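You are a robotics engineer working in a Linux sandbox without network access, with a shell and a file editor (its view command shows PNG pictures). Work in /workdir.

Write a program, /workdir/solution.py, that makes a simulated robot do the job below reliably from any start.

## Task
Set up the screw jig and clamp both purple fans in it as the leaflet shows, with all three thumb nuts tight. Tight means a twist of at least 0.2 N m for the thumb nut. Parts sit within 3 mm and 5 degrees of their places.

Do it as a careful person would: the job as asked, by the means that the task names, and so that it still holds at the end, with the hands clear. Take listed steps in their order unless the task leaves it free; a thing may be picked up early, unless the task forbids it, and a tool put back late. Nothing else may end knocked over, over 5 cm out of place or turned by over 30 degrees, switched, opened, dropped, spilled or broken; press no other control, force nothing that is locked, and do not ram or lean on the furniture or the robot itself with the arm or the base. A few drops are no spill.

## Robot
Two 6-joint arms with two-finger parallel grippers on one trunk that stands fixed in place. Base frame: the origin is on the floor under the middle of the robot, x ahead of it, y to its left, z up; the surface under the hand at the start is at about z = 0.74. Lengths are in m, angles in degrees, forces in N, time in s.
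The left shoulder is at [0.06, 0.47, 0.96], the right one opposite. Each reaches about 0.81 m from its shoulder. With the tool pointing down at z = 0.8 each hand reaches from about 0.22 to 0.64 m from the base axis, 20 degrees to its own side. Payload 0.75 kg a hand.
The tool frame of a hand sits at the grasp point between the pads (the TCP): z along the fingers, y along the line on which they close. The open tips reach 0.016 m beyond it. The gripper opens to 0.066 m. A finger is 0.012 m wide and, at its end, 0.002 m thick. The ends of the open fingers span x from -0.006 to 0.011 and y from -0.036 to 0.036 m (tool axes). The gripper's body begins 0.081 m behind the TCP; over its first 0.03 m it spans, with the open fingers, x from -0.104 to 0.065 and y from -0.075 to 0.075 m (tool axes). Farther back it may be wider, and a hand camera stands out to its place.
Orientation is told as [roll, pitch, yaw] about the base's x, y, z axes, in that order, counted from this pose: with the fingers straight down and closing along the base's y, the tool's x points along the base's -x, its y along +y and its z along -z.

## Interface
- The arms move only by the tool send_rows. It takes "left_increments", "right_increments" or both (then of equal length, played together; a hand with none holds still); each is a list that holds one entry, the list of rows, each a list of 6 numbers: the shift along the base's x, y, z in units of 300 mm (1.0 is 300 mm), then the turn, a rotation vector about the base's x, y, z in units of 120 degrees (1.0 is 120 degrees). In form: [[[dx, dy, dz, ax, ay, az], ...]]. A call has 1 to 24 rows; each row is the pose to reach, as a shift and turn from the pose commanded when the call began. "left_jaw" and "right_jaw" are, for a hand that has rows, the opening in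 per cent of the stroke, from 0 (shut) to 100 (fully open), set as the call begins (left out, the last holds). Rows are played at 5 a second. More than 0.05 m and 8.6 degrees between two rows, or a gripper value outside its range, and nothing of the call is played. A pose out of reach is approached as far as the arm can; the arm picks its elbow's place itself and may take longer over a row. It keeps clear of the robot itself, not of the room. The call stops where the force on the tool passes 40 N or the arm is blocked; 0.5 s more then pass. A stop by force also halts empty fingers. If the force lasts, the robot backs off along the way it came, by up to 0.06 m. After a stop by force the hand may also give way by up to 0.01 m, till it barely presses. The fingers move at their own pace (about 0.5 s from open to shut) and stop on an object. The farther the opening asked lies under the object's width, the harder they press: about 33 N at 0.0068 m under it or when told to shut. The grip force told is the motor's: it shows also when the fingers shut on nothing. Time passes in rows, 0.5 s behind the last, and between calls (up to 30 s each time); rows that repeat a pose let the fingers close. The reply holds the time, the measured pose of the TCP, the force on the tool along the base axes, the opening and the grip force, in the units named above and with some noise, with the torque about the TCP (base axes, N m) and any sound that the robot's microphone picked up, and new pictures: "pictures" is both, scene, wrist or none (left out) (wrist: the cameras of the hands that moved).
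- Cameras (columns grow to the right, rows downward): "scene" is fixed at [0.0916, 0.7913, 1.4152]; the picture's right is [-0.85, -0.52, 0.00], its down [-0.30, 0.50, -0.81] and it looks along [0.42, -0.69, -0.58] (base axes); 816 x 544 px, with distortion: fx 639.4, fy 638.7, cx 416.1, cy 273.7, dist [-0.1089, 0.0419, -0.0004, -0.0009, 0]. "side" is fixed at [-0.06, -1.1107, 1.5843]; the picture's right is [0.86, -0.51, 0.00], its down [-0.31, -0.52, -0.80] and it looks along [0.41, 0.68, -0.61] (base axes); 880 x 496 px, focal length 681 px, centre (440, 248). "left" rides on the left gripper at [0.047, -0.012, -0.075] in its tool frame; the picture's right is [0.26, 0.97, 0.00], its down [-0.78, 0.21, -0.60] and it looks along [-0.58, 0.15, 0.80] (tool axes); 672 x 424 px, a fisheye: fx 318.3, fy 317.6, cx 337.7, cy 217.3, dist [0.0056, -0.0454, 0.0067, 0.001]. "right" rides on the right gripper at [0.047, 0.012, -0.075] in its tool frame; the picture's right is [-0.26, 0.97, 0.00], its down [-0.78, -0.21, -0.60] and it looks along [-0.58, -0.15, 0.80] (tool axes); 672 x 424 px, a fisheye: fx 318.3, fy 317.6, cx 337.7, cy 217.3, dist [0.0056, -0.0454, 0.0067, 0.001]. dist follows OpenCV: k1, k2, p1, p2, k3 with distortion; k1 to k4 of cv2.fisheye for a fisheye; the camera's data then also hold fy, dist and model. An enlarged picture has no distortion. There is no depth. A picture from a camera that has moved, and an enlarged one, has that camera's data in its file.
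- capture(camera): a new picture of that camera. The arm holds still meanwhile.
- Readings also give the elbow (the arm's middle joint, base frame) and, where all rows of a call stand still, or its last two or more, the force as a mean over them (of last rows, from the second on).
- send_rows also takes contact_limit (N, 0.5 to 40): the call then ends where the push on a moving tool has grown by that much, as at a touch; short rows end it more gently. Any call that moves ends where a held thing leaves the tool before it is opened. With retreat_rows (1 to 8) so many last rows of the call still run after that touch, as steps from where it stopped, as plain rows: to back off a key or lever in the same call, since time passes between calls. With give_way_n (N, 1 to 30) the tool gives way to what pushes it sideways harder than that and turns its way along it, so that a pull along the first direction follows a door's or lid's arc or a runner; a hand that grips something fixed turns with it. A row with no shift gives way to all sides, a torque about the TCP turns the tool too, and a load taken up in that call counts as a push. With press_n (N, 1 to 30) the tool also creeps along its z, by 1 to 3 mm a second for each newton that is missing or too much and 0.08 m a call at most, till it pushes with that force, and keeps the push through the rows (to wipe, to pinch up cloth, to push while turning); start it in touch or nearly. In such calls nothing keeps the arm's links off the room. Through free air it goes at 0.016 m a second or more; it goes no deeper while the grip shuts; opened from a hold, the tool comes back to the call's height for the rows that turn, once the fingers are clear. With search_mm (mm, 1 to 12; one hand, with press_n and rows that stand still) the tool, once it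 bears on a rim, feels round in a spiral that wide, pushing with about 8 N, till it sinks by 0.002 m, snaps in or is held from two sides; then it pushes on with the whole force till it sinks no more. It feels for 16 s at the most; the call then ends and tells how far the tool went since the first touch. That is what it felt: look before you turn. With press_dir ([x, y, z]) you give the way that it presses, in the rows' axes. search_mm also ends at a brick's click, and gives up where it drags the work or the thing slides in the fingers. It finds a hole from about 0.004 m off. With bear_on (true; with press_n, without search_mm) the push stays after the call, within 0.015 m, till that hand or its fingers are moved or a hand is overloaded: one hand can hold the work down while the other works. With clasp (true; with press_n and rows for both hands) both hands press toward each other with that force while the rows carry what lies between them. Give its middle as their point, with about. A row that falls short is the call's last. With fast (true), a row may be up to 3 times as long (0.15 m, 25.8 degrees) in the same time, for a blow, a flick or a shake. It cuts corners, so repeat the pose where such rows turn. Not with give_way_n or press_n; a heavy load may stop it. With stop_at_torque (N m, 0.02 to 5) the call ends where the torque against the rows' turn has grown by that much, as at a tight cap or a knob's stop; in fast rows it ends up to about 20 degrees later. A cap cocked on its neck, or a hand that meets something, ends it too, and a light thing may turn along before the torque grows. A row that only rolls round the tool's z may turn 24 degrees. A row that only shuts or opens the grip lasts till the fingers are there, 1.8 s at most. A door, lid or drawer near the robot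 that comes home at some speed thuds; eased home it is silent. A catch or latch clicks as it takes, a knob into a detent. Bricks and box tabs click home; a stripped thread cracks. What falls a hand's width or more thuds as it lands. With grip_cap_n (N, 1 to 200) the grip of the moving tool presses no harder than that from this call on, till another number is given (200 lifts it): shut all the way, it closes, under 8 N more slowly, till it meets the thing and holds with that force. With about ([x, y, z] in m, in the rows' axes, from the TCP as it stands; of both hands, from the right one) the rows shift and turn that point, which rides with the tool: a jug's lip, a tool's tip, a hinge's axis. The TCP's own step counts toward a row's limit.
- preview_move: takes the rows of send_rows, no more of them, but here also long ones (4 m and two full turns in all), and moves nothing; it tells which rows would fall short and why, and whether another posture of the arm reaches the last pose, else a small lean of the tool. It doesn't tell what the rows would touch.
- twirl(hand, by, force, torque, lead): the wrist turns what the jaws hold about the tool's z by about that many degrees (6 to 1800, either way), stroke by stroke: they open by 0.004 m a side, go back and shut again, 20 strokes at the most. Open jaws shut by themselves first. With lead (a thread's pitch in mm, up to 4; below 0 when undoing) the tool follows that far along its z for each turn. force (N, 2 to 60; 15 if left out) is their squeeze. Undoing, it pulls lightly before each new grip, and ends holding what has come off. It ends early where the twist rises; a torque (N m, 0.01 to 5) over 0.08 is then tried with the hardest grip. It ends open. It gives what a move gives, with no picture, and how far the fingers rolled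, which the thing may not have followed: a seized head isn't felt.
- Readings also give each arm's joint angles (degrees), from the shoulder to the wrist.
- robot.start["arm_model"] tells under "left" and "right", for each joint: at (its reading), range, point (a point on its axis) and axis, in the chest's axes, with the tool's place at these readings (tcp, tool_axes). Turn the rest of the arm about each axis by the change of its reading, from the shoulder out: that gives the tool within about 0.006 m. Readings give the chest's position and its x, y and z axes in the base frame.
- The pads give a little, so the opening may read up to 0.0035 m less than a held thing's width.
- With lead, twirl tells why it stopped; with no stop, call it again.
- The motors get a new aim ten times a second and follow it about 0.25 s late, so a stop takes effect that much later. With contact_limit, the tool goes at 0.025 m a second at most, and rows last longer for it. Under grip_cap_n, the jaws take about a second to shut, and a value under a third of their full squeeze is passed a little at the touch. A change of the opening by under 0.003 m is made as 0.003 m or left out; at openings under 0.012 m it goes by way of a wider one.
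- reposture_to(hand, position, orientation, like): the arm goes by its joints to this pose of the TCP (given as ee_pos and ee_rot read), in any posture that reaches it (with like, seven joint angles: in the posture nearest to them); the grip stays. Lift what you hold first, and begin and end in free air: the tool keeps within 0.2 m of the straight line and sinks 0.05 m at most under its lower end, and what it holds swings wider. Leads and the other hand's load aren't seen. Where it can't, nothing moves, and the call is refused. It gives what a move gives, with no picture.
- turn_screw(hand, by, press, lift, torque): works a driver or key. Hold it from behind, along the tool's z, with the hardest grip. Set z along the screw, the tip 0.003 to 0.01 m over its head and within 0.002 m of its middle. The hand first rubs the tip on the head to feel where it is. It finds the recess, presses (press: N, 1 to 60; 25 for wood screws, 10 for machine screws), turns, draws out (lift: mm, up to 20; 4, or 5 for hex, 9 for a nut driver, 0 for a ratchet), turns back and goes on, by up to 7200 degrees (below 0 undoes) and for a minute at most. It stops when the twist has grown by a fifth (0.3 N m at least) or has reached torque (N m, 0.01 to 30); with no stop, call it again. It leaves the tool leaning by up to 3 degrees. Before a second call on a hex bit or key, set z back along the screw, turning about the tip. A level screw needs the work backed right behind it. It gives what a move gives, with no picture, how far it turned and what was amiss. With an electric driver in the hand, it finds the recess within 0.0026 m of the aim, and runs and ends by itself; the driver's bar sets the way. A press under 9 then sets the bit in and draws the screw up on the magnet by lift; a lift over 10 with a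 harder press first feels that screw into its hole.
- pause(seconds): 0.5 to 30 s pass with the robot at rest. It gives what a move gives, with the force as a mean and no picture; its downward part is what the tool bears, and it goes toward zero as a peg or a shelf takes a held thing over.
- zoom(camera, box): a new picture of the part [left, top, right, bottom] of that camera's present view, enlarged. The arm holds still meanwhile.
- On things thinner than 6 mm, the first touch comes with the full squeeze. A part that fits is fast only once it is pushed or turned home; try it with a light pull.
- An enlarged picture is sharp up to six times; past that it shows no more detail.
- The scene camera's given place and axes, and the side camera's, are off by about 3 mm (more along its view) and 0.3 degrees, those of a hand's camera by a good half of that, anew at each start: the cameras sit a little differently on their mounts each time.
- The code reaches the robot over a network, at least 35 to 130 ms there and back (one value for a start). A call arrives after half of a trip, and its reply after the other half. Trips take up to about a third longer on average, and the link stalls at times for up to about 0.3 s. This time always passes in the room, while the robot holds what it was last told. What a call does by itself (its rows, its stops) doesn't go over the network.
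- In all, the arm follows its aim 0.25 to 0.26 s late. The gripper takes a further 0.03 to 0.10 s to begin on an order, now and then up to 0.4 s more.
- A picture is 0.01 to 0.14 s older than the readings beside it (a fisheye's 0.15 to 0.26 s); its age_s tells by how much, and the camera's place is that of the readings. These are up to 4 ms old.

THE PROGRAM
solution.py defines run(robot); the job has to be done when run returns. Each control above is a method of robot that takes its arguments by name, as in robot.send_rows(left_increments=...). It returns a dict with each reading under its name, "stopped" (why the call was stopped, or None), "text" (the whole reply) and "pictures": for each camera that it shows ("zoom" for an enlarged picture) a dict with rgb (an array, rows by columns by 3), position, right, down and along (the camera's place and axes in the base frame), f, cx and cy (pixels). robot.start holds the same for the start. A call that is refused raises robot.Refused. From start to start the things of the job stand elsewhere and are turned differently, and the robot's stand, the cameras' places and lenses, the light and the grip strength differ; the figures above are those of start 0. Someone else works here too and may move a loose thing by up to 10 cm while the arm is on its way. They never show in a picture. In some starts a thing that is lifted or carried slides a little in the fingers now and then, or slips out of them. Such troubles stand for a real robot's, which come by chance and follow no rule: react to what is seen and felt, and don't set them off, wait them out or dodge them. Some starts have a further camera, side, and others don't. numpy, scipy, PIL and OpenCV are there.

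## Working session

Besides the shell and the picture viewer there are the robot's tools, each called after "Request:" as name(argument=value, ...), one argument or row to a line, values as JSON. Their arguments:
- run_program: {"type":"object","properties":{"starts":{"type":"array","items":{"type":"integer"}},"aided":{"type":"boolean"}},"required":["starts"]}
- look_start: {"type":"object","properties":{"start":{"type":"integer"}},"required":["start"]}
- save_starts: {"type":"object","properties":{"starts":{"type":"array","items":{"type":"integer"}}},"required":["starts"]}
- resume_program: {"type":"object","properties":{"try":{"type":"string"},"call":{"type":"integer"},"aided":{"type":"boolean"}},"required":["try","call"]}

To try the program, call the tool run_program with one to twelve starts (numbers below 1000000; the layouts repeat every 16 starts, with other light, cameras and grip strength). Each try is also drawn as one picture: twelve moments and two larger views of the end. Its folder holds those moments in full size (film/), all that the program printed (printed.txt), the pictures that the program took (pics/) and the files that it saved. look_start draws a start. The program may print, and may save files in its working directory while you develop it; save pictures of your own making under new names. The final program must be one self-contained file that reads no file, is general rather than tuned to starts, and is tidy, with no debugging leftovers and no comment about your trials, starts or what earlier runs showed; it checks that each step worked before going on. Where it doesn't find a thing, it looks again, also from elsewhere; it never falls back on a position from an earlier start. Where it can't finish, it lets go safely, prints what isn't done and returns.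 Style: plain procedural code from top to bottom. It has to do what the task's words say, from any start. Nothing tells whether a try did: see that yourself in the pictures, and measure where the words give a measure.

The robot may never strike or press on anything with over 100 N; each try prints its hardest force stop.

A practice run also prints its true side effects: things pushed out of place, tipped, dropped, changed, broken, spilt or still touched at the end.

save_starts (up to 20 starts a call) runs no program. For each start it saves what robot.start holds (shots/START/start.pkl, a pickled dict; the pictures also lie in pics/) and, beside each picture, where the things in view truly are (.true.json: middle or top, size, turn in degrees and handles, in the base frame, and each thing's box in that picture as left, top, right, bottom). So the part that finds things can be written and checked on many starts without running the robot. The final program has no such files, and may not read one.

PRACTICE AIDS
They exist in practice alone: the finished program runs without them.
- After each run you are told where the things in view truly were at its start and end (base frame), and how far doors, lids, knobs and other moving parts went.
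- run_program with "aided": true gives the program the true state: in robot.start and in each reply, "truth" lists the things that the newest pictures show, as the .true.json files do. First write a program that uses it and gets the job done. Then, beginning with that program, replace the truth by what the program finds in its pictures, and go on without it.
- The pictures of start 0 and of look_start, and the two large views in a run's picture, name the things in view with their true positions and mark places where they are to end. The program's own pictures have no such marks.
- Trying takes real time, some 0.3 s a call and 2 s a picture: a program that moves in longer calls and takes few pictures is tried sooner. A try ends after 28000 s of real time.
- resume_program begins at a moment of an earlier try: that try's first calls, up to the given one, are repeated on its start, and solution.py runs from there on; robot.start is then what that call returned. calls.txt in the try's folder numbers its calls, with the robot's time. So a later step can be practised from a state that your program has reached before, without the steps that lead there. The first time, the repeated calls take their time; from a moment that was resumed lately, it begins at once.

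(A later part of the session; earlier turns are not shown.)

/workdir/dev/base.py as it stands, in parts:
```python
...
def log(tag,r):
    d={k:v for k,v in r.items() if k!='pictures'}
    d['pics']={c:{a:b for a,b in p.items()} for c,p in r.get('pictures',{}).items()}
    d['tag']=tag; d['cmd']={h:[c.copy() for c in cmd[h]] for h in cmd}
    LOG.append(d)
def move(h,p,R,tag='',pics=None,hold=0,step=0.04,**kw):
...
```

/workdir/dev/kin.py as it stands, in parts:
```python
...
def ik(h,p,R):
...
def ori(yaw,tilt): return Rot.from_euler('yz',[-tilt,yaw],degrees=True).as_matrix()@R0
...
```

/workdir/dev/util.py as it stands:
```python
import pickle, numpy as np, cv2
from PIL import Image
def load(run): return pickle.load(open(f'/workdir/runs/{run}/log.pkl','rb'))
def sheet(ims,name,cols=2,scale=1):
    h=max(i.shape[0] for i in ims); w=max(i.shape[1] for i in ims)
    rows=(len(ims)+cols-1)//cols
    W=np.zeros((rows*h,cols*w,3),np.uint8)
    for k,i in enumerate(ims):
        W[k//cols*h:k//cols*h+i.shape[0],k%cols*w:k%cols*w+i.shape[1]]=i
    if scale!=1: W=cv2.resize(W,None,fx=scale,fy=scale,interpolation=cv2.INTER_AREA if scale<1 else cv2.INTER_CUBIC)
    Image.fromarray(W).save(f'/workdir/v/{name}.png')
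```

View /workdir/v/a.png

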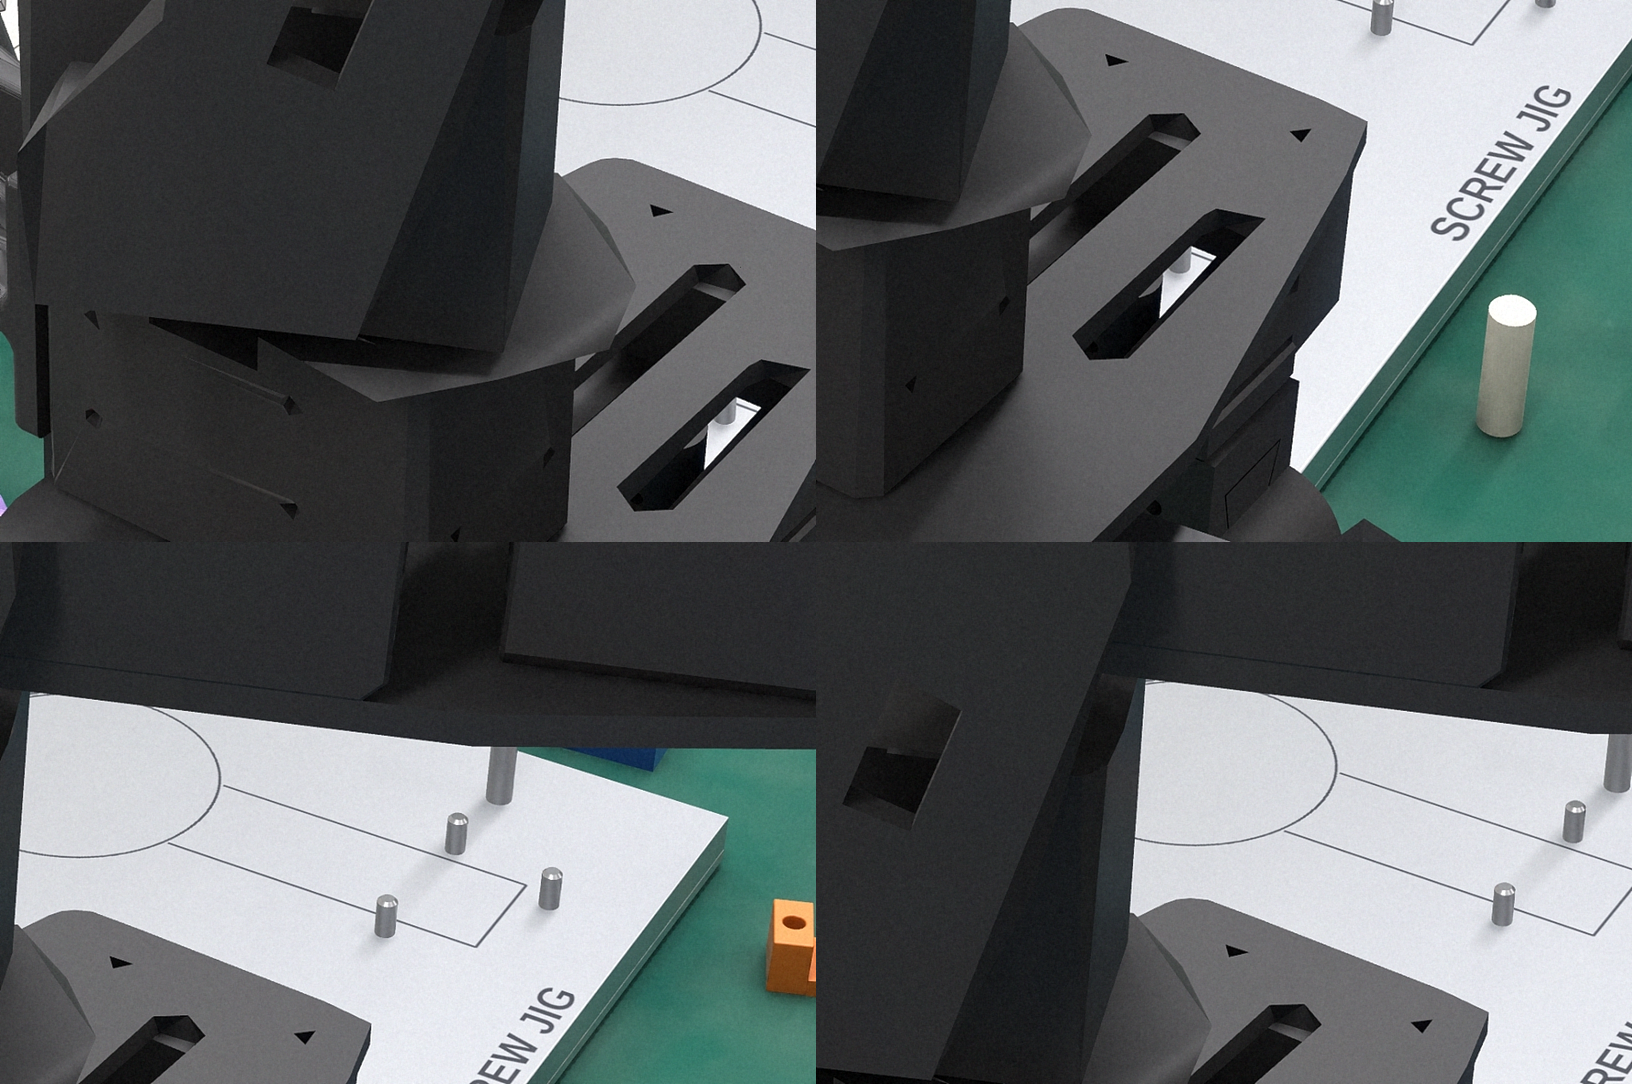

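View /workdir/v/b.png

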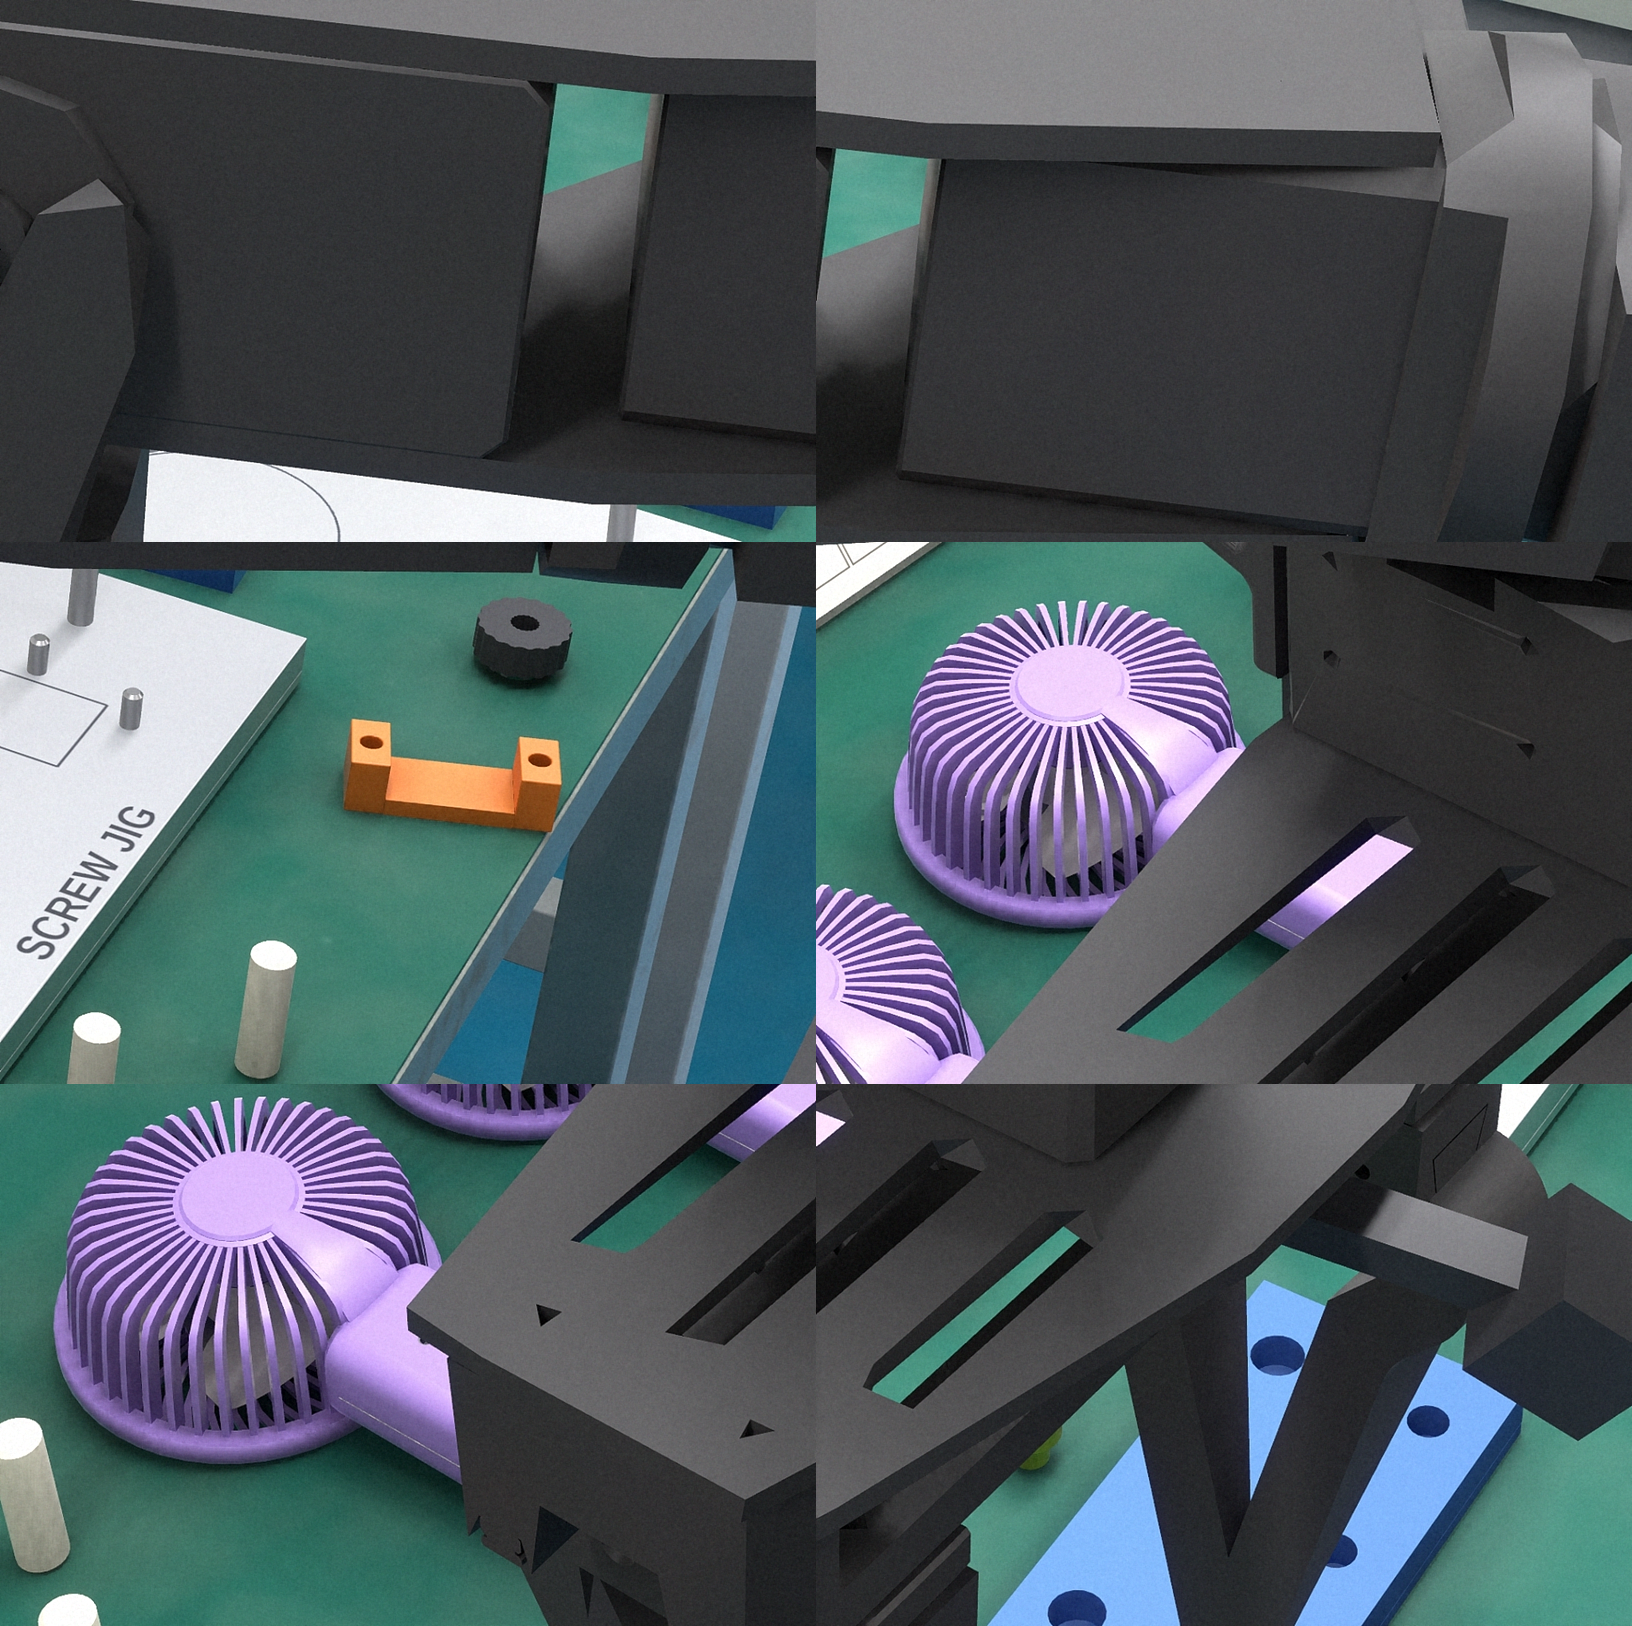

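View /workdir/v/d.png

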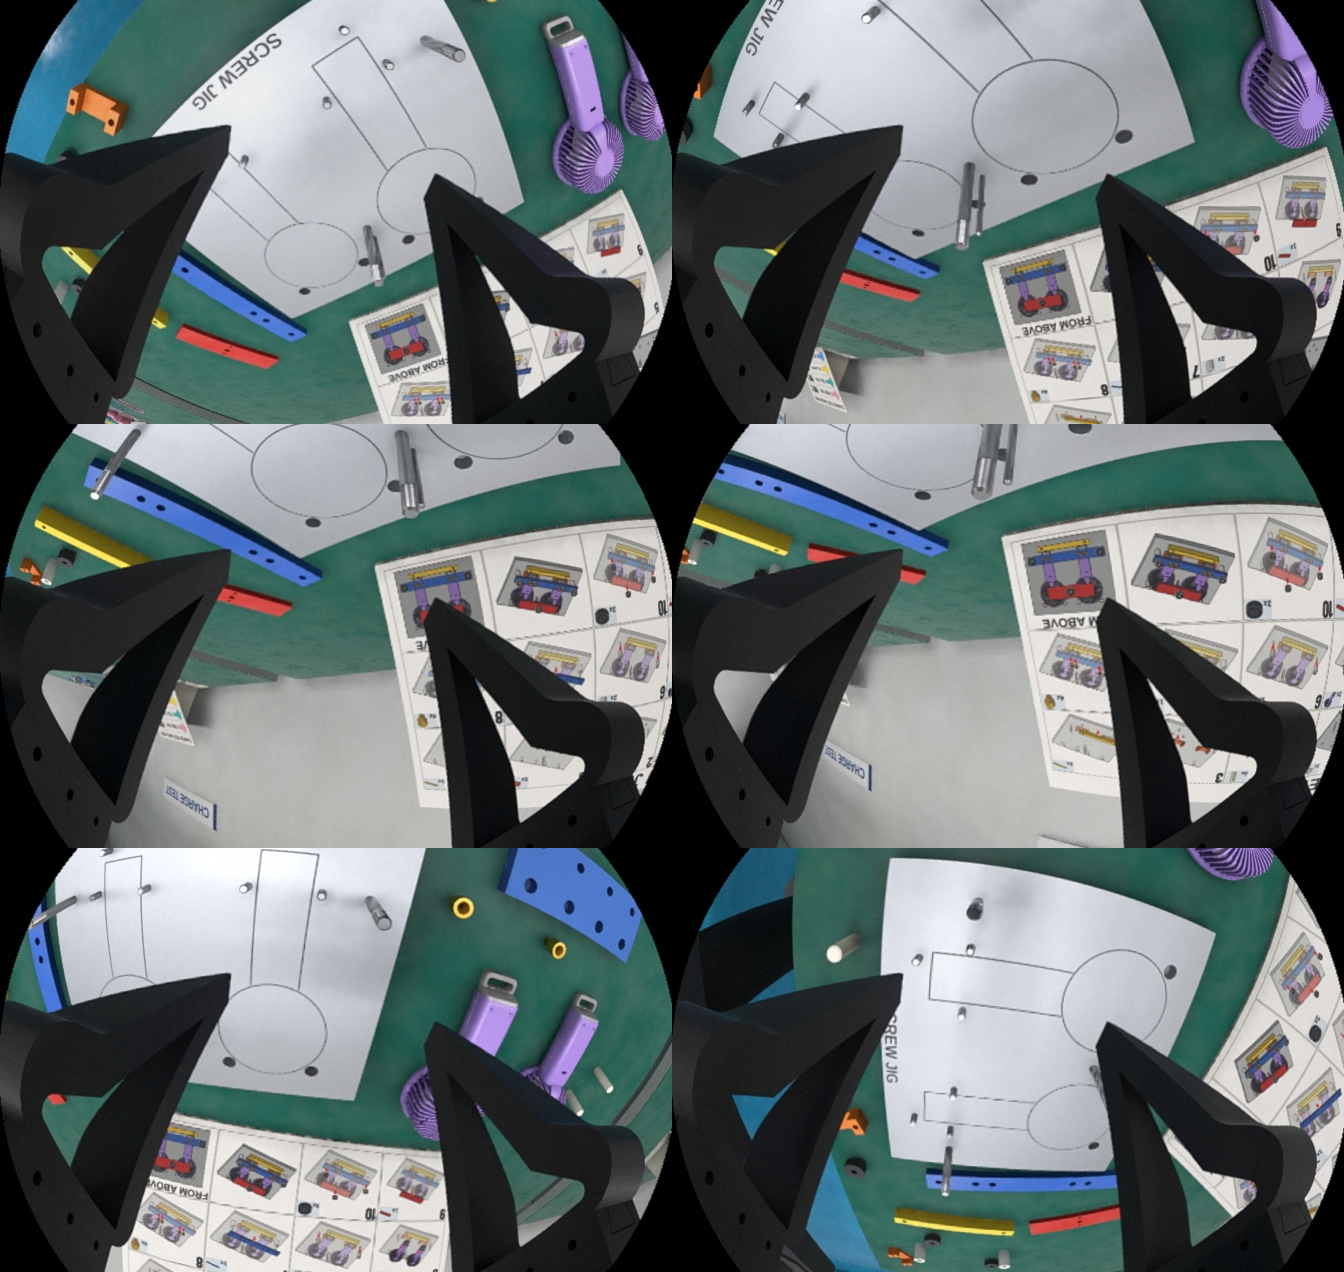

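```bash
cd /workdir; cat > dev/cam.py <<'EOF'
import cv2
def campose(pic):
    R=np.array([pic['right'],pic['down'],pic['along']]).T
    U,_,V=np.linalg.svd(R)
    return np.array(pic['position'],float),U@V
def proj_cam(pic,X):
    X=np.asarray(X,float)
    x,y,z=X[...,0],X[...,1],X[...,2]
    m=pic.get('model')
    if m=='fisheye':
        r=np.hypot(x,y)+1e-12; t=np.arctan2(r,z); k=pic['dist']; t2=t*t
        s=t*(1+t2*(k[0]+t2*(k[1]+t2*(k[2]+t2*k[3]))))/r
        u,v=x*s,y*s
    else:
        u,v=x/z,y/z
        if m=='radial':
            k=pic['dist']; r2=u*u+v*v; s=1+r2*(k[0]+r2*(k[1]+r2*k[4]))
            u,v=u*s+2*k[2]*u*v+k[3]*(r2+2*u*u),v*s+k[2]*(r2+2*v*v)+2*k[3]*u*v
    return np.stack([u*pic['f']+pic['cx'],v*pic.get('fy',pic['f'])+pic['cy']],-1)
def proj(pic,X,pose=None):
    p,R=pose or campose(pic)
    return proj_cam(pic,(np.asarray(X,float)-p)@R)
def rays_cam(pic,uv):
    uv=np.asarray(uv,float)
    u=(uv[...,0]-pic['cx'])/pic['f']; v=(uv[...,1]-pic['cy'])/pic.get('fy',pic['f'])
    m=pic.get('model')
    if m=='fisheye':
        d=np.hypot(u,v)+1e-12; t=d.copy(); k=pic['dist']
        for _ in range(12):
            t2=t*t; t=d/(1+t2*(k[0]+t2*(k[1]+t2*(k[2]+t2*k[3]))))
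        return np.stack([u/d*np.sin(t),v/d*np.sin(t),np.cos(t)],-1)
    x,y=u,v
    if m=='radial':
        k=pic['dist']
        for _ in range(10):
            r2=x*x+y*y; s=1+r2*(k[0]+r2*(k[1]+r2*k[4]))
            x,y=(u-2*k[2]*x*y-k[3]*(r2+2*x*x))/s,(v-k[2]*(r2+2*y*y)-2*k[3]*x*y)/s
    r=np.stack([x,y,np.ones_like(x)],-1)
    return r/np.linalg.norm(r,axis=-1,keepdims=True)
def onplane(pic,uv,z,pose=None):
    p,R=pose or campose(pic)
    d=rays_cam(pic,uv)@R.T
    return p+d*((z-p[2])/d[...,2])[...,None]
EOF
cat > dev/e3.py <<'EOF'
def job(robot):
    S=robot.start['pictures']
    def zoomat(cam,X,half,tag):
        pic=S[cam]; uv=proj(pic,X); H,W=pic['rgb'].shape[:2]
        w=max(W/12,half*pic['f']/np.linalg.norm(X-pic['position'])); hh=w*H/W
        u=np.clip(uv[0],w,W-w); v=np.clip(uv[1],hh,H-hh)
        log((tag,cam),robot.zoom(camera=cam,box=[int(u-w),int(v-hh),int(u+w),int(v+hh)]))
    move('left',[0.25,0.45,1.10],ori(0,0)); move('right',[0.22,-0.45,1.10],ori(0,0))
    log(('cap',''),robot.capture(camera='scene'))
    c=np.array([0.445,0.05,0.76])
    for cam in ('scene','side'):
        zoomat(cam,c,0.2,'plate')
        for d in ([0.07,0.06,0],[0.07,-0.06,0],[-0.06,0.07,0],[-0.06,-0.07,0]): zoomat(cam,c+d,0.05,'platez')
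    pic=S['scene']
    for uv,half in (((292,275),0.14),((255,298),0.05),((335,250),0.05),((235,255),0.08),((286,188),0.07),((222,212),0.05),((305,229),0.05),((372,220),0.05),((500,337),0.05),((455,410),0.1),((530,455),0.1),((570,370),0.1)):
        zoomat('scene',onplane(pic,np.array(uv),0.75),half,'part')
    P=np.array([0.5,0.15,1.0])
    d=P-pic['position']; d/=np.linalg.norm(d)
    z=np.cross(d,[0,0,1.]); z/=np.linalg.norm(z)
    if z[0]<0: z=-z
    for k in range(3):
        if k==0: x=d; y=np.cross(z,x)
        if k==1: y=-d; x=np.cross(y,z)
        if k==2: y=d; x=np.cross(y,z)
        R=np.array([x,y,z]).T
        print(k,np.degrees(ik('left',P,R)))
        if k==2: move('left',P,np.array([d,np.cross(z,d),z]).T)
        r=move('left',P,R,hold=3)
        zoomat('scene',P-z*0.1,0.2,'grip'); zoomat('scene',P-z*0.03,0.08,'grip')
        if k==0:
            r=move('left',P,R,hold=5,left_jaw=25,pics='wrist'); zoomat('scene',P-z*0.03,0.08,'grip')
            r=move('left',P,R,hold=5,left_jaw=100)
EOF
cat dev/kin.py dev/cam.py dev/base.py dev/e3.py > solution.py
```

```text
(no output)
```

Request:
run_program(
  starts=[12],
)

```text
start 12: the program ran to its end; ended at 23 s after 38 calls; force stops 0; side effects: none; picture: runs/005_start12/film.png
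truly, at the start (base frame, m): jig plate middle [0.445, 0.05, 0.781], turned -90.0 degrees; locating pin middle [0.293, 0.125, 0.76], turned 35.0 degrees; guide bush middle [0.266, 0.52, 0.75], turned -86.0 degrees; locating pin middle [0.265, 0.215, 0.76], turned -46.0 degrees; guide bush middle [0.329, 0.246, 0.75], turned 87.0 degrees; locating pin middle [0.332, 0.535, 0.76], turned -83.0 degrees; guide bush middle [0.386, 0.233, 0.75], turned 26.0 degrees; locating pin middle [0.599, 0.029, 0.76], turned -19.0 degrees; guide bush middle [0.274, -0.017, 0.75], turned 151.0 degrees; handle saddle middle [0.438, -0.222, 0.749], turned 164.0 degrees; purple hand fan middle [0.514, 0.293, 0.761], turned -96.0 degrees; spacer sleeve middle [0.287, -0.42, 0.756], turned 67.0 degrees; handle saddle middle [0.326, -0.159, 0.749], turned 17.0 degrees; purple hand fan middle [0.477, 0.411, 0.761], turned -90.0 degrees; spacer sleeve middle [0.515, -0.367, 0.756], turned 86.0 degrees; tail stop middle [0.585, -0.249, 0.75], turned -170.0 degrees
truly, at the end (base frame, m): jig plate middle [0.445, 0.05, 0.781], turned -90.0 degrees; locating pin middle [0.293, 0.125, 0.76], turned 35.0 degrees; guide bush middle [0.266, 0.52, 0.75], turned -86.0 degrees; locating pin middle [0.265, 0.215, 0.76], turned -46.0 degrees; guide bush middle [0.329, 0.246, 0.75], turned 87.0 degrees; locating pin middle [0.332, 0.535, 0.76], turned -83.0 degrees; guide bush middle [0.386, 0.233, 0.75], turned 26.0 degrees; locating pin middle [0.599, 0.029, 0.76], turned -19.0 degrees; guide bush middle [0.274, -0.017, 0.75], turned 151.0 degrees; handle saddle middle [0.438, -0.222, 0.749], turned 164.0 degrees; purple hand fan middle [0.514, 0.293, 0.761], turned -96.0 degrees; spacer sleeve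 middle [0.287, -0.42, 0.756], turned 67.0 degrees; handle saddle middle [0.326, -0.159, 0.749], turned 17.0 degrees; purple hand fan middle [0.477, 0.411, 0.761], turned -90.0 degrees; spacer sleeve middle [0.515, -0.367, 0.756], turned 86.0 degrees; tail stop middle [0.585, -0.249, 0.75], turned -170.0 degrees
0 [ -33.70574559   17.90241999   31.31816993 -171.670098     49.52089087
  126.16548354]
1 [ -33.70574559   17.90241999   31.31816993 -171.670098     49.52089087
 -143.83451646]
2 [ -33.70574559   17.90241999   31.31816993 -171.670098     49.52089087
   36.16548354]
real 1798316132.1140265 47.9362907409668
```

```bash
cd /workdir; cat runs/005*/printed.txt; python3 -c "
import sys; sys.path.insert(0,'dev')
from util import *
L=load('005_start12')
g=lambda t:[d['pics']['zoom']['rgb'] for d in L if d['tag']==t]
sheet(g(('platez','scene')),'a'); sheet(g(('part','scene'))[:6],'b'); sheet(g(('part','scene'))[6:],'c'); sheet(g(('grip','scene'))[:6],'d')
"
```

```text
0 [ -33.70574559   17.90241999   31.31816993 -171.670098     49.52089087
  126.16548354]
1 [ -33.70574559   17.90241999   31.31816993 -171.670098     49.52089087
 -143.83451646]
2 [ -33.70574559   17.90241999   31.31816993 -171.670098     49.52089087
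   36.16548354]
real 1798316132.1140265 47.9362907409668
```

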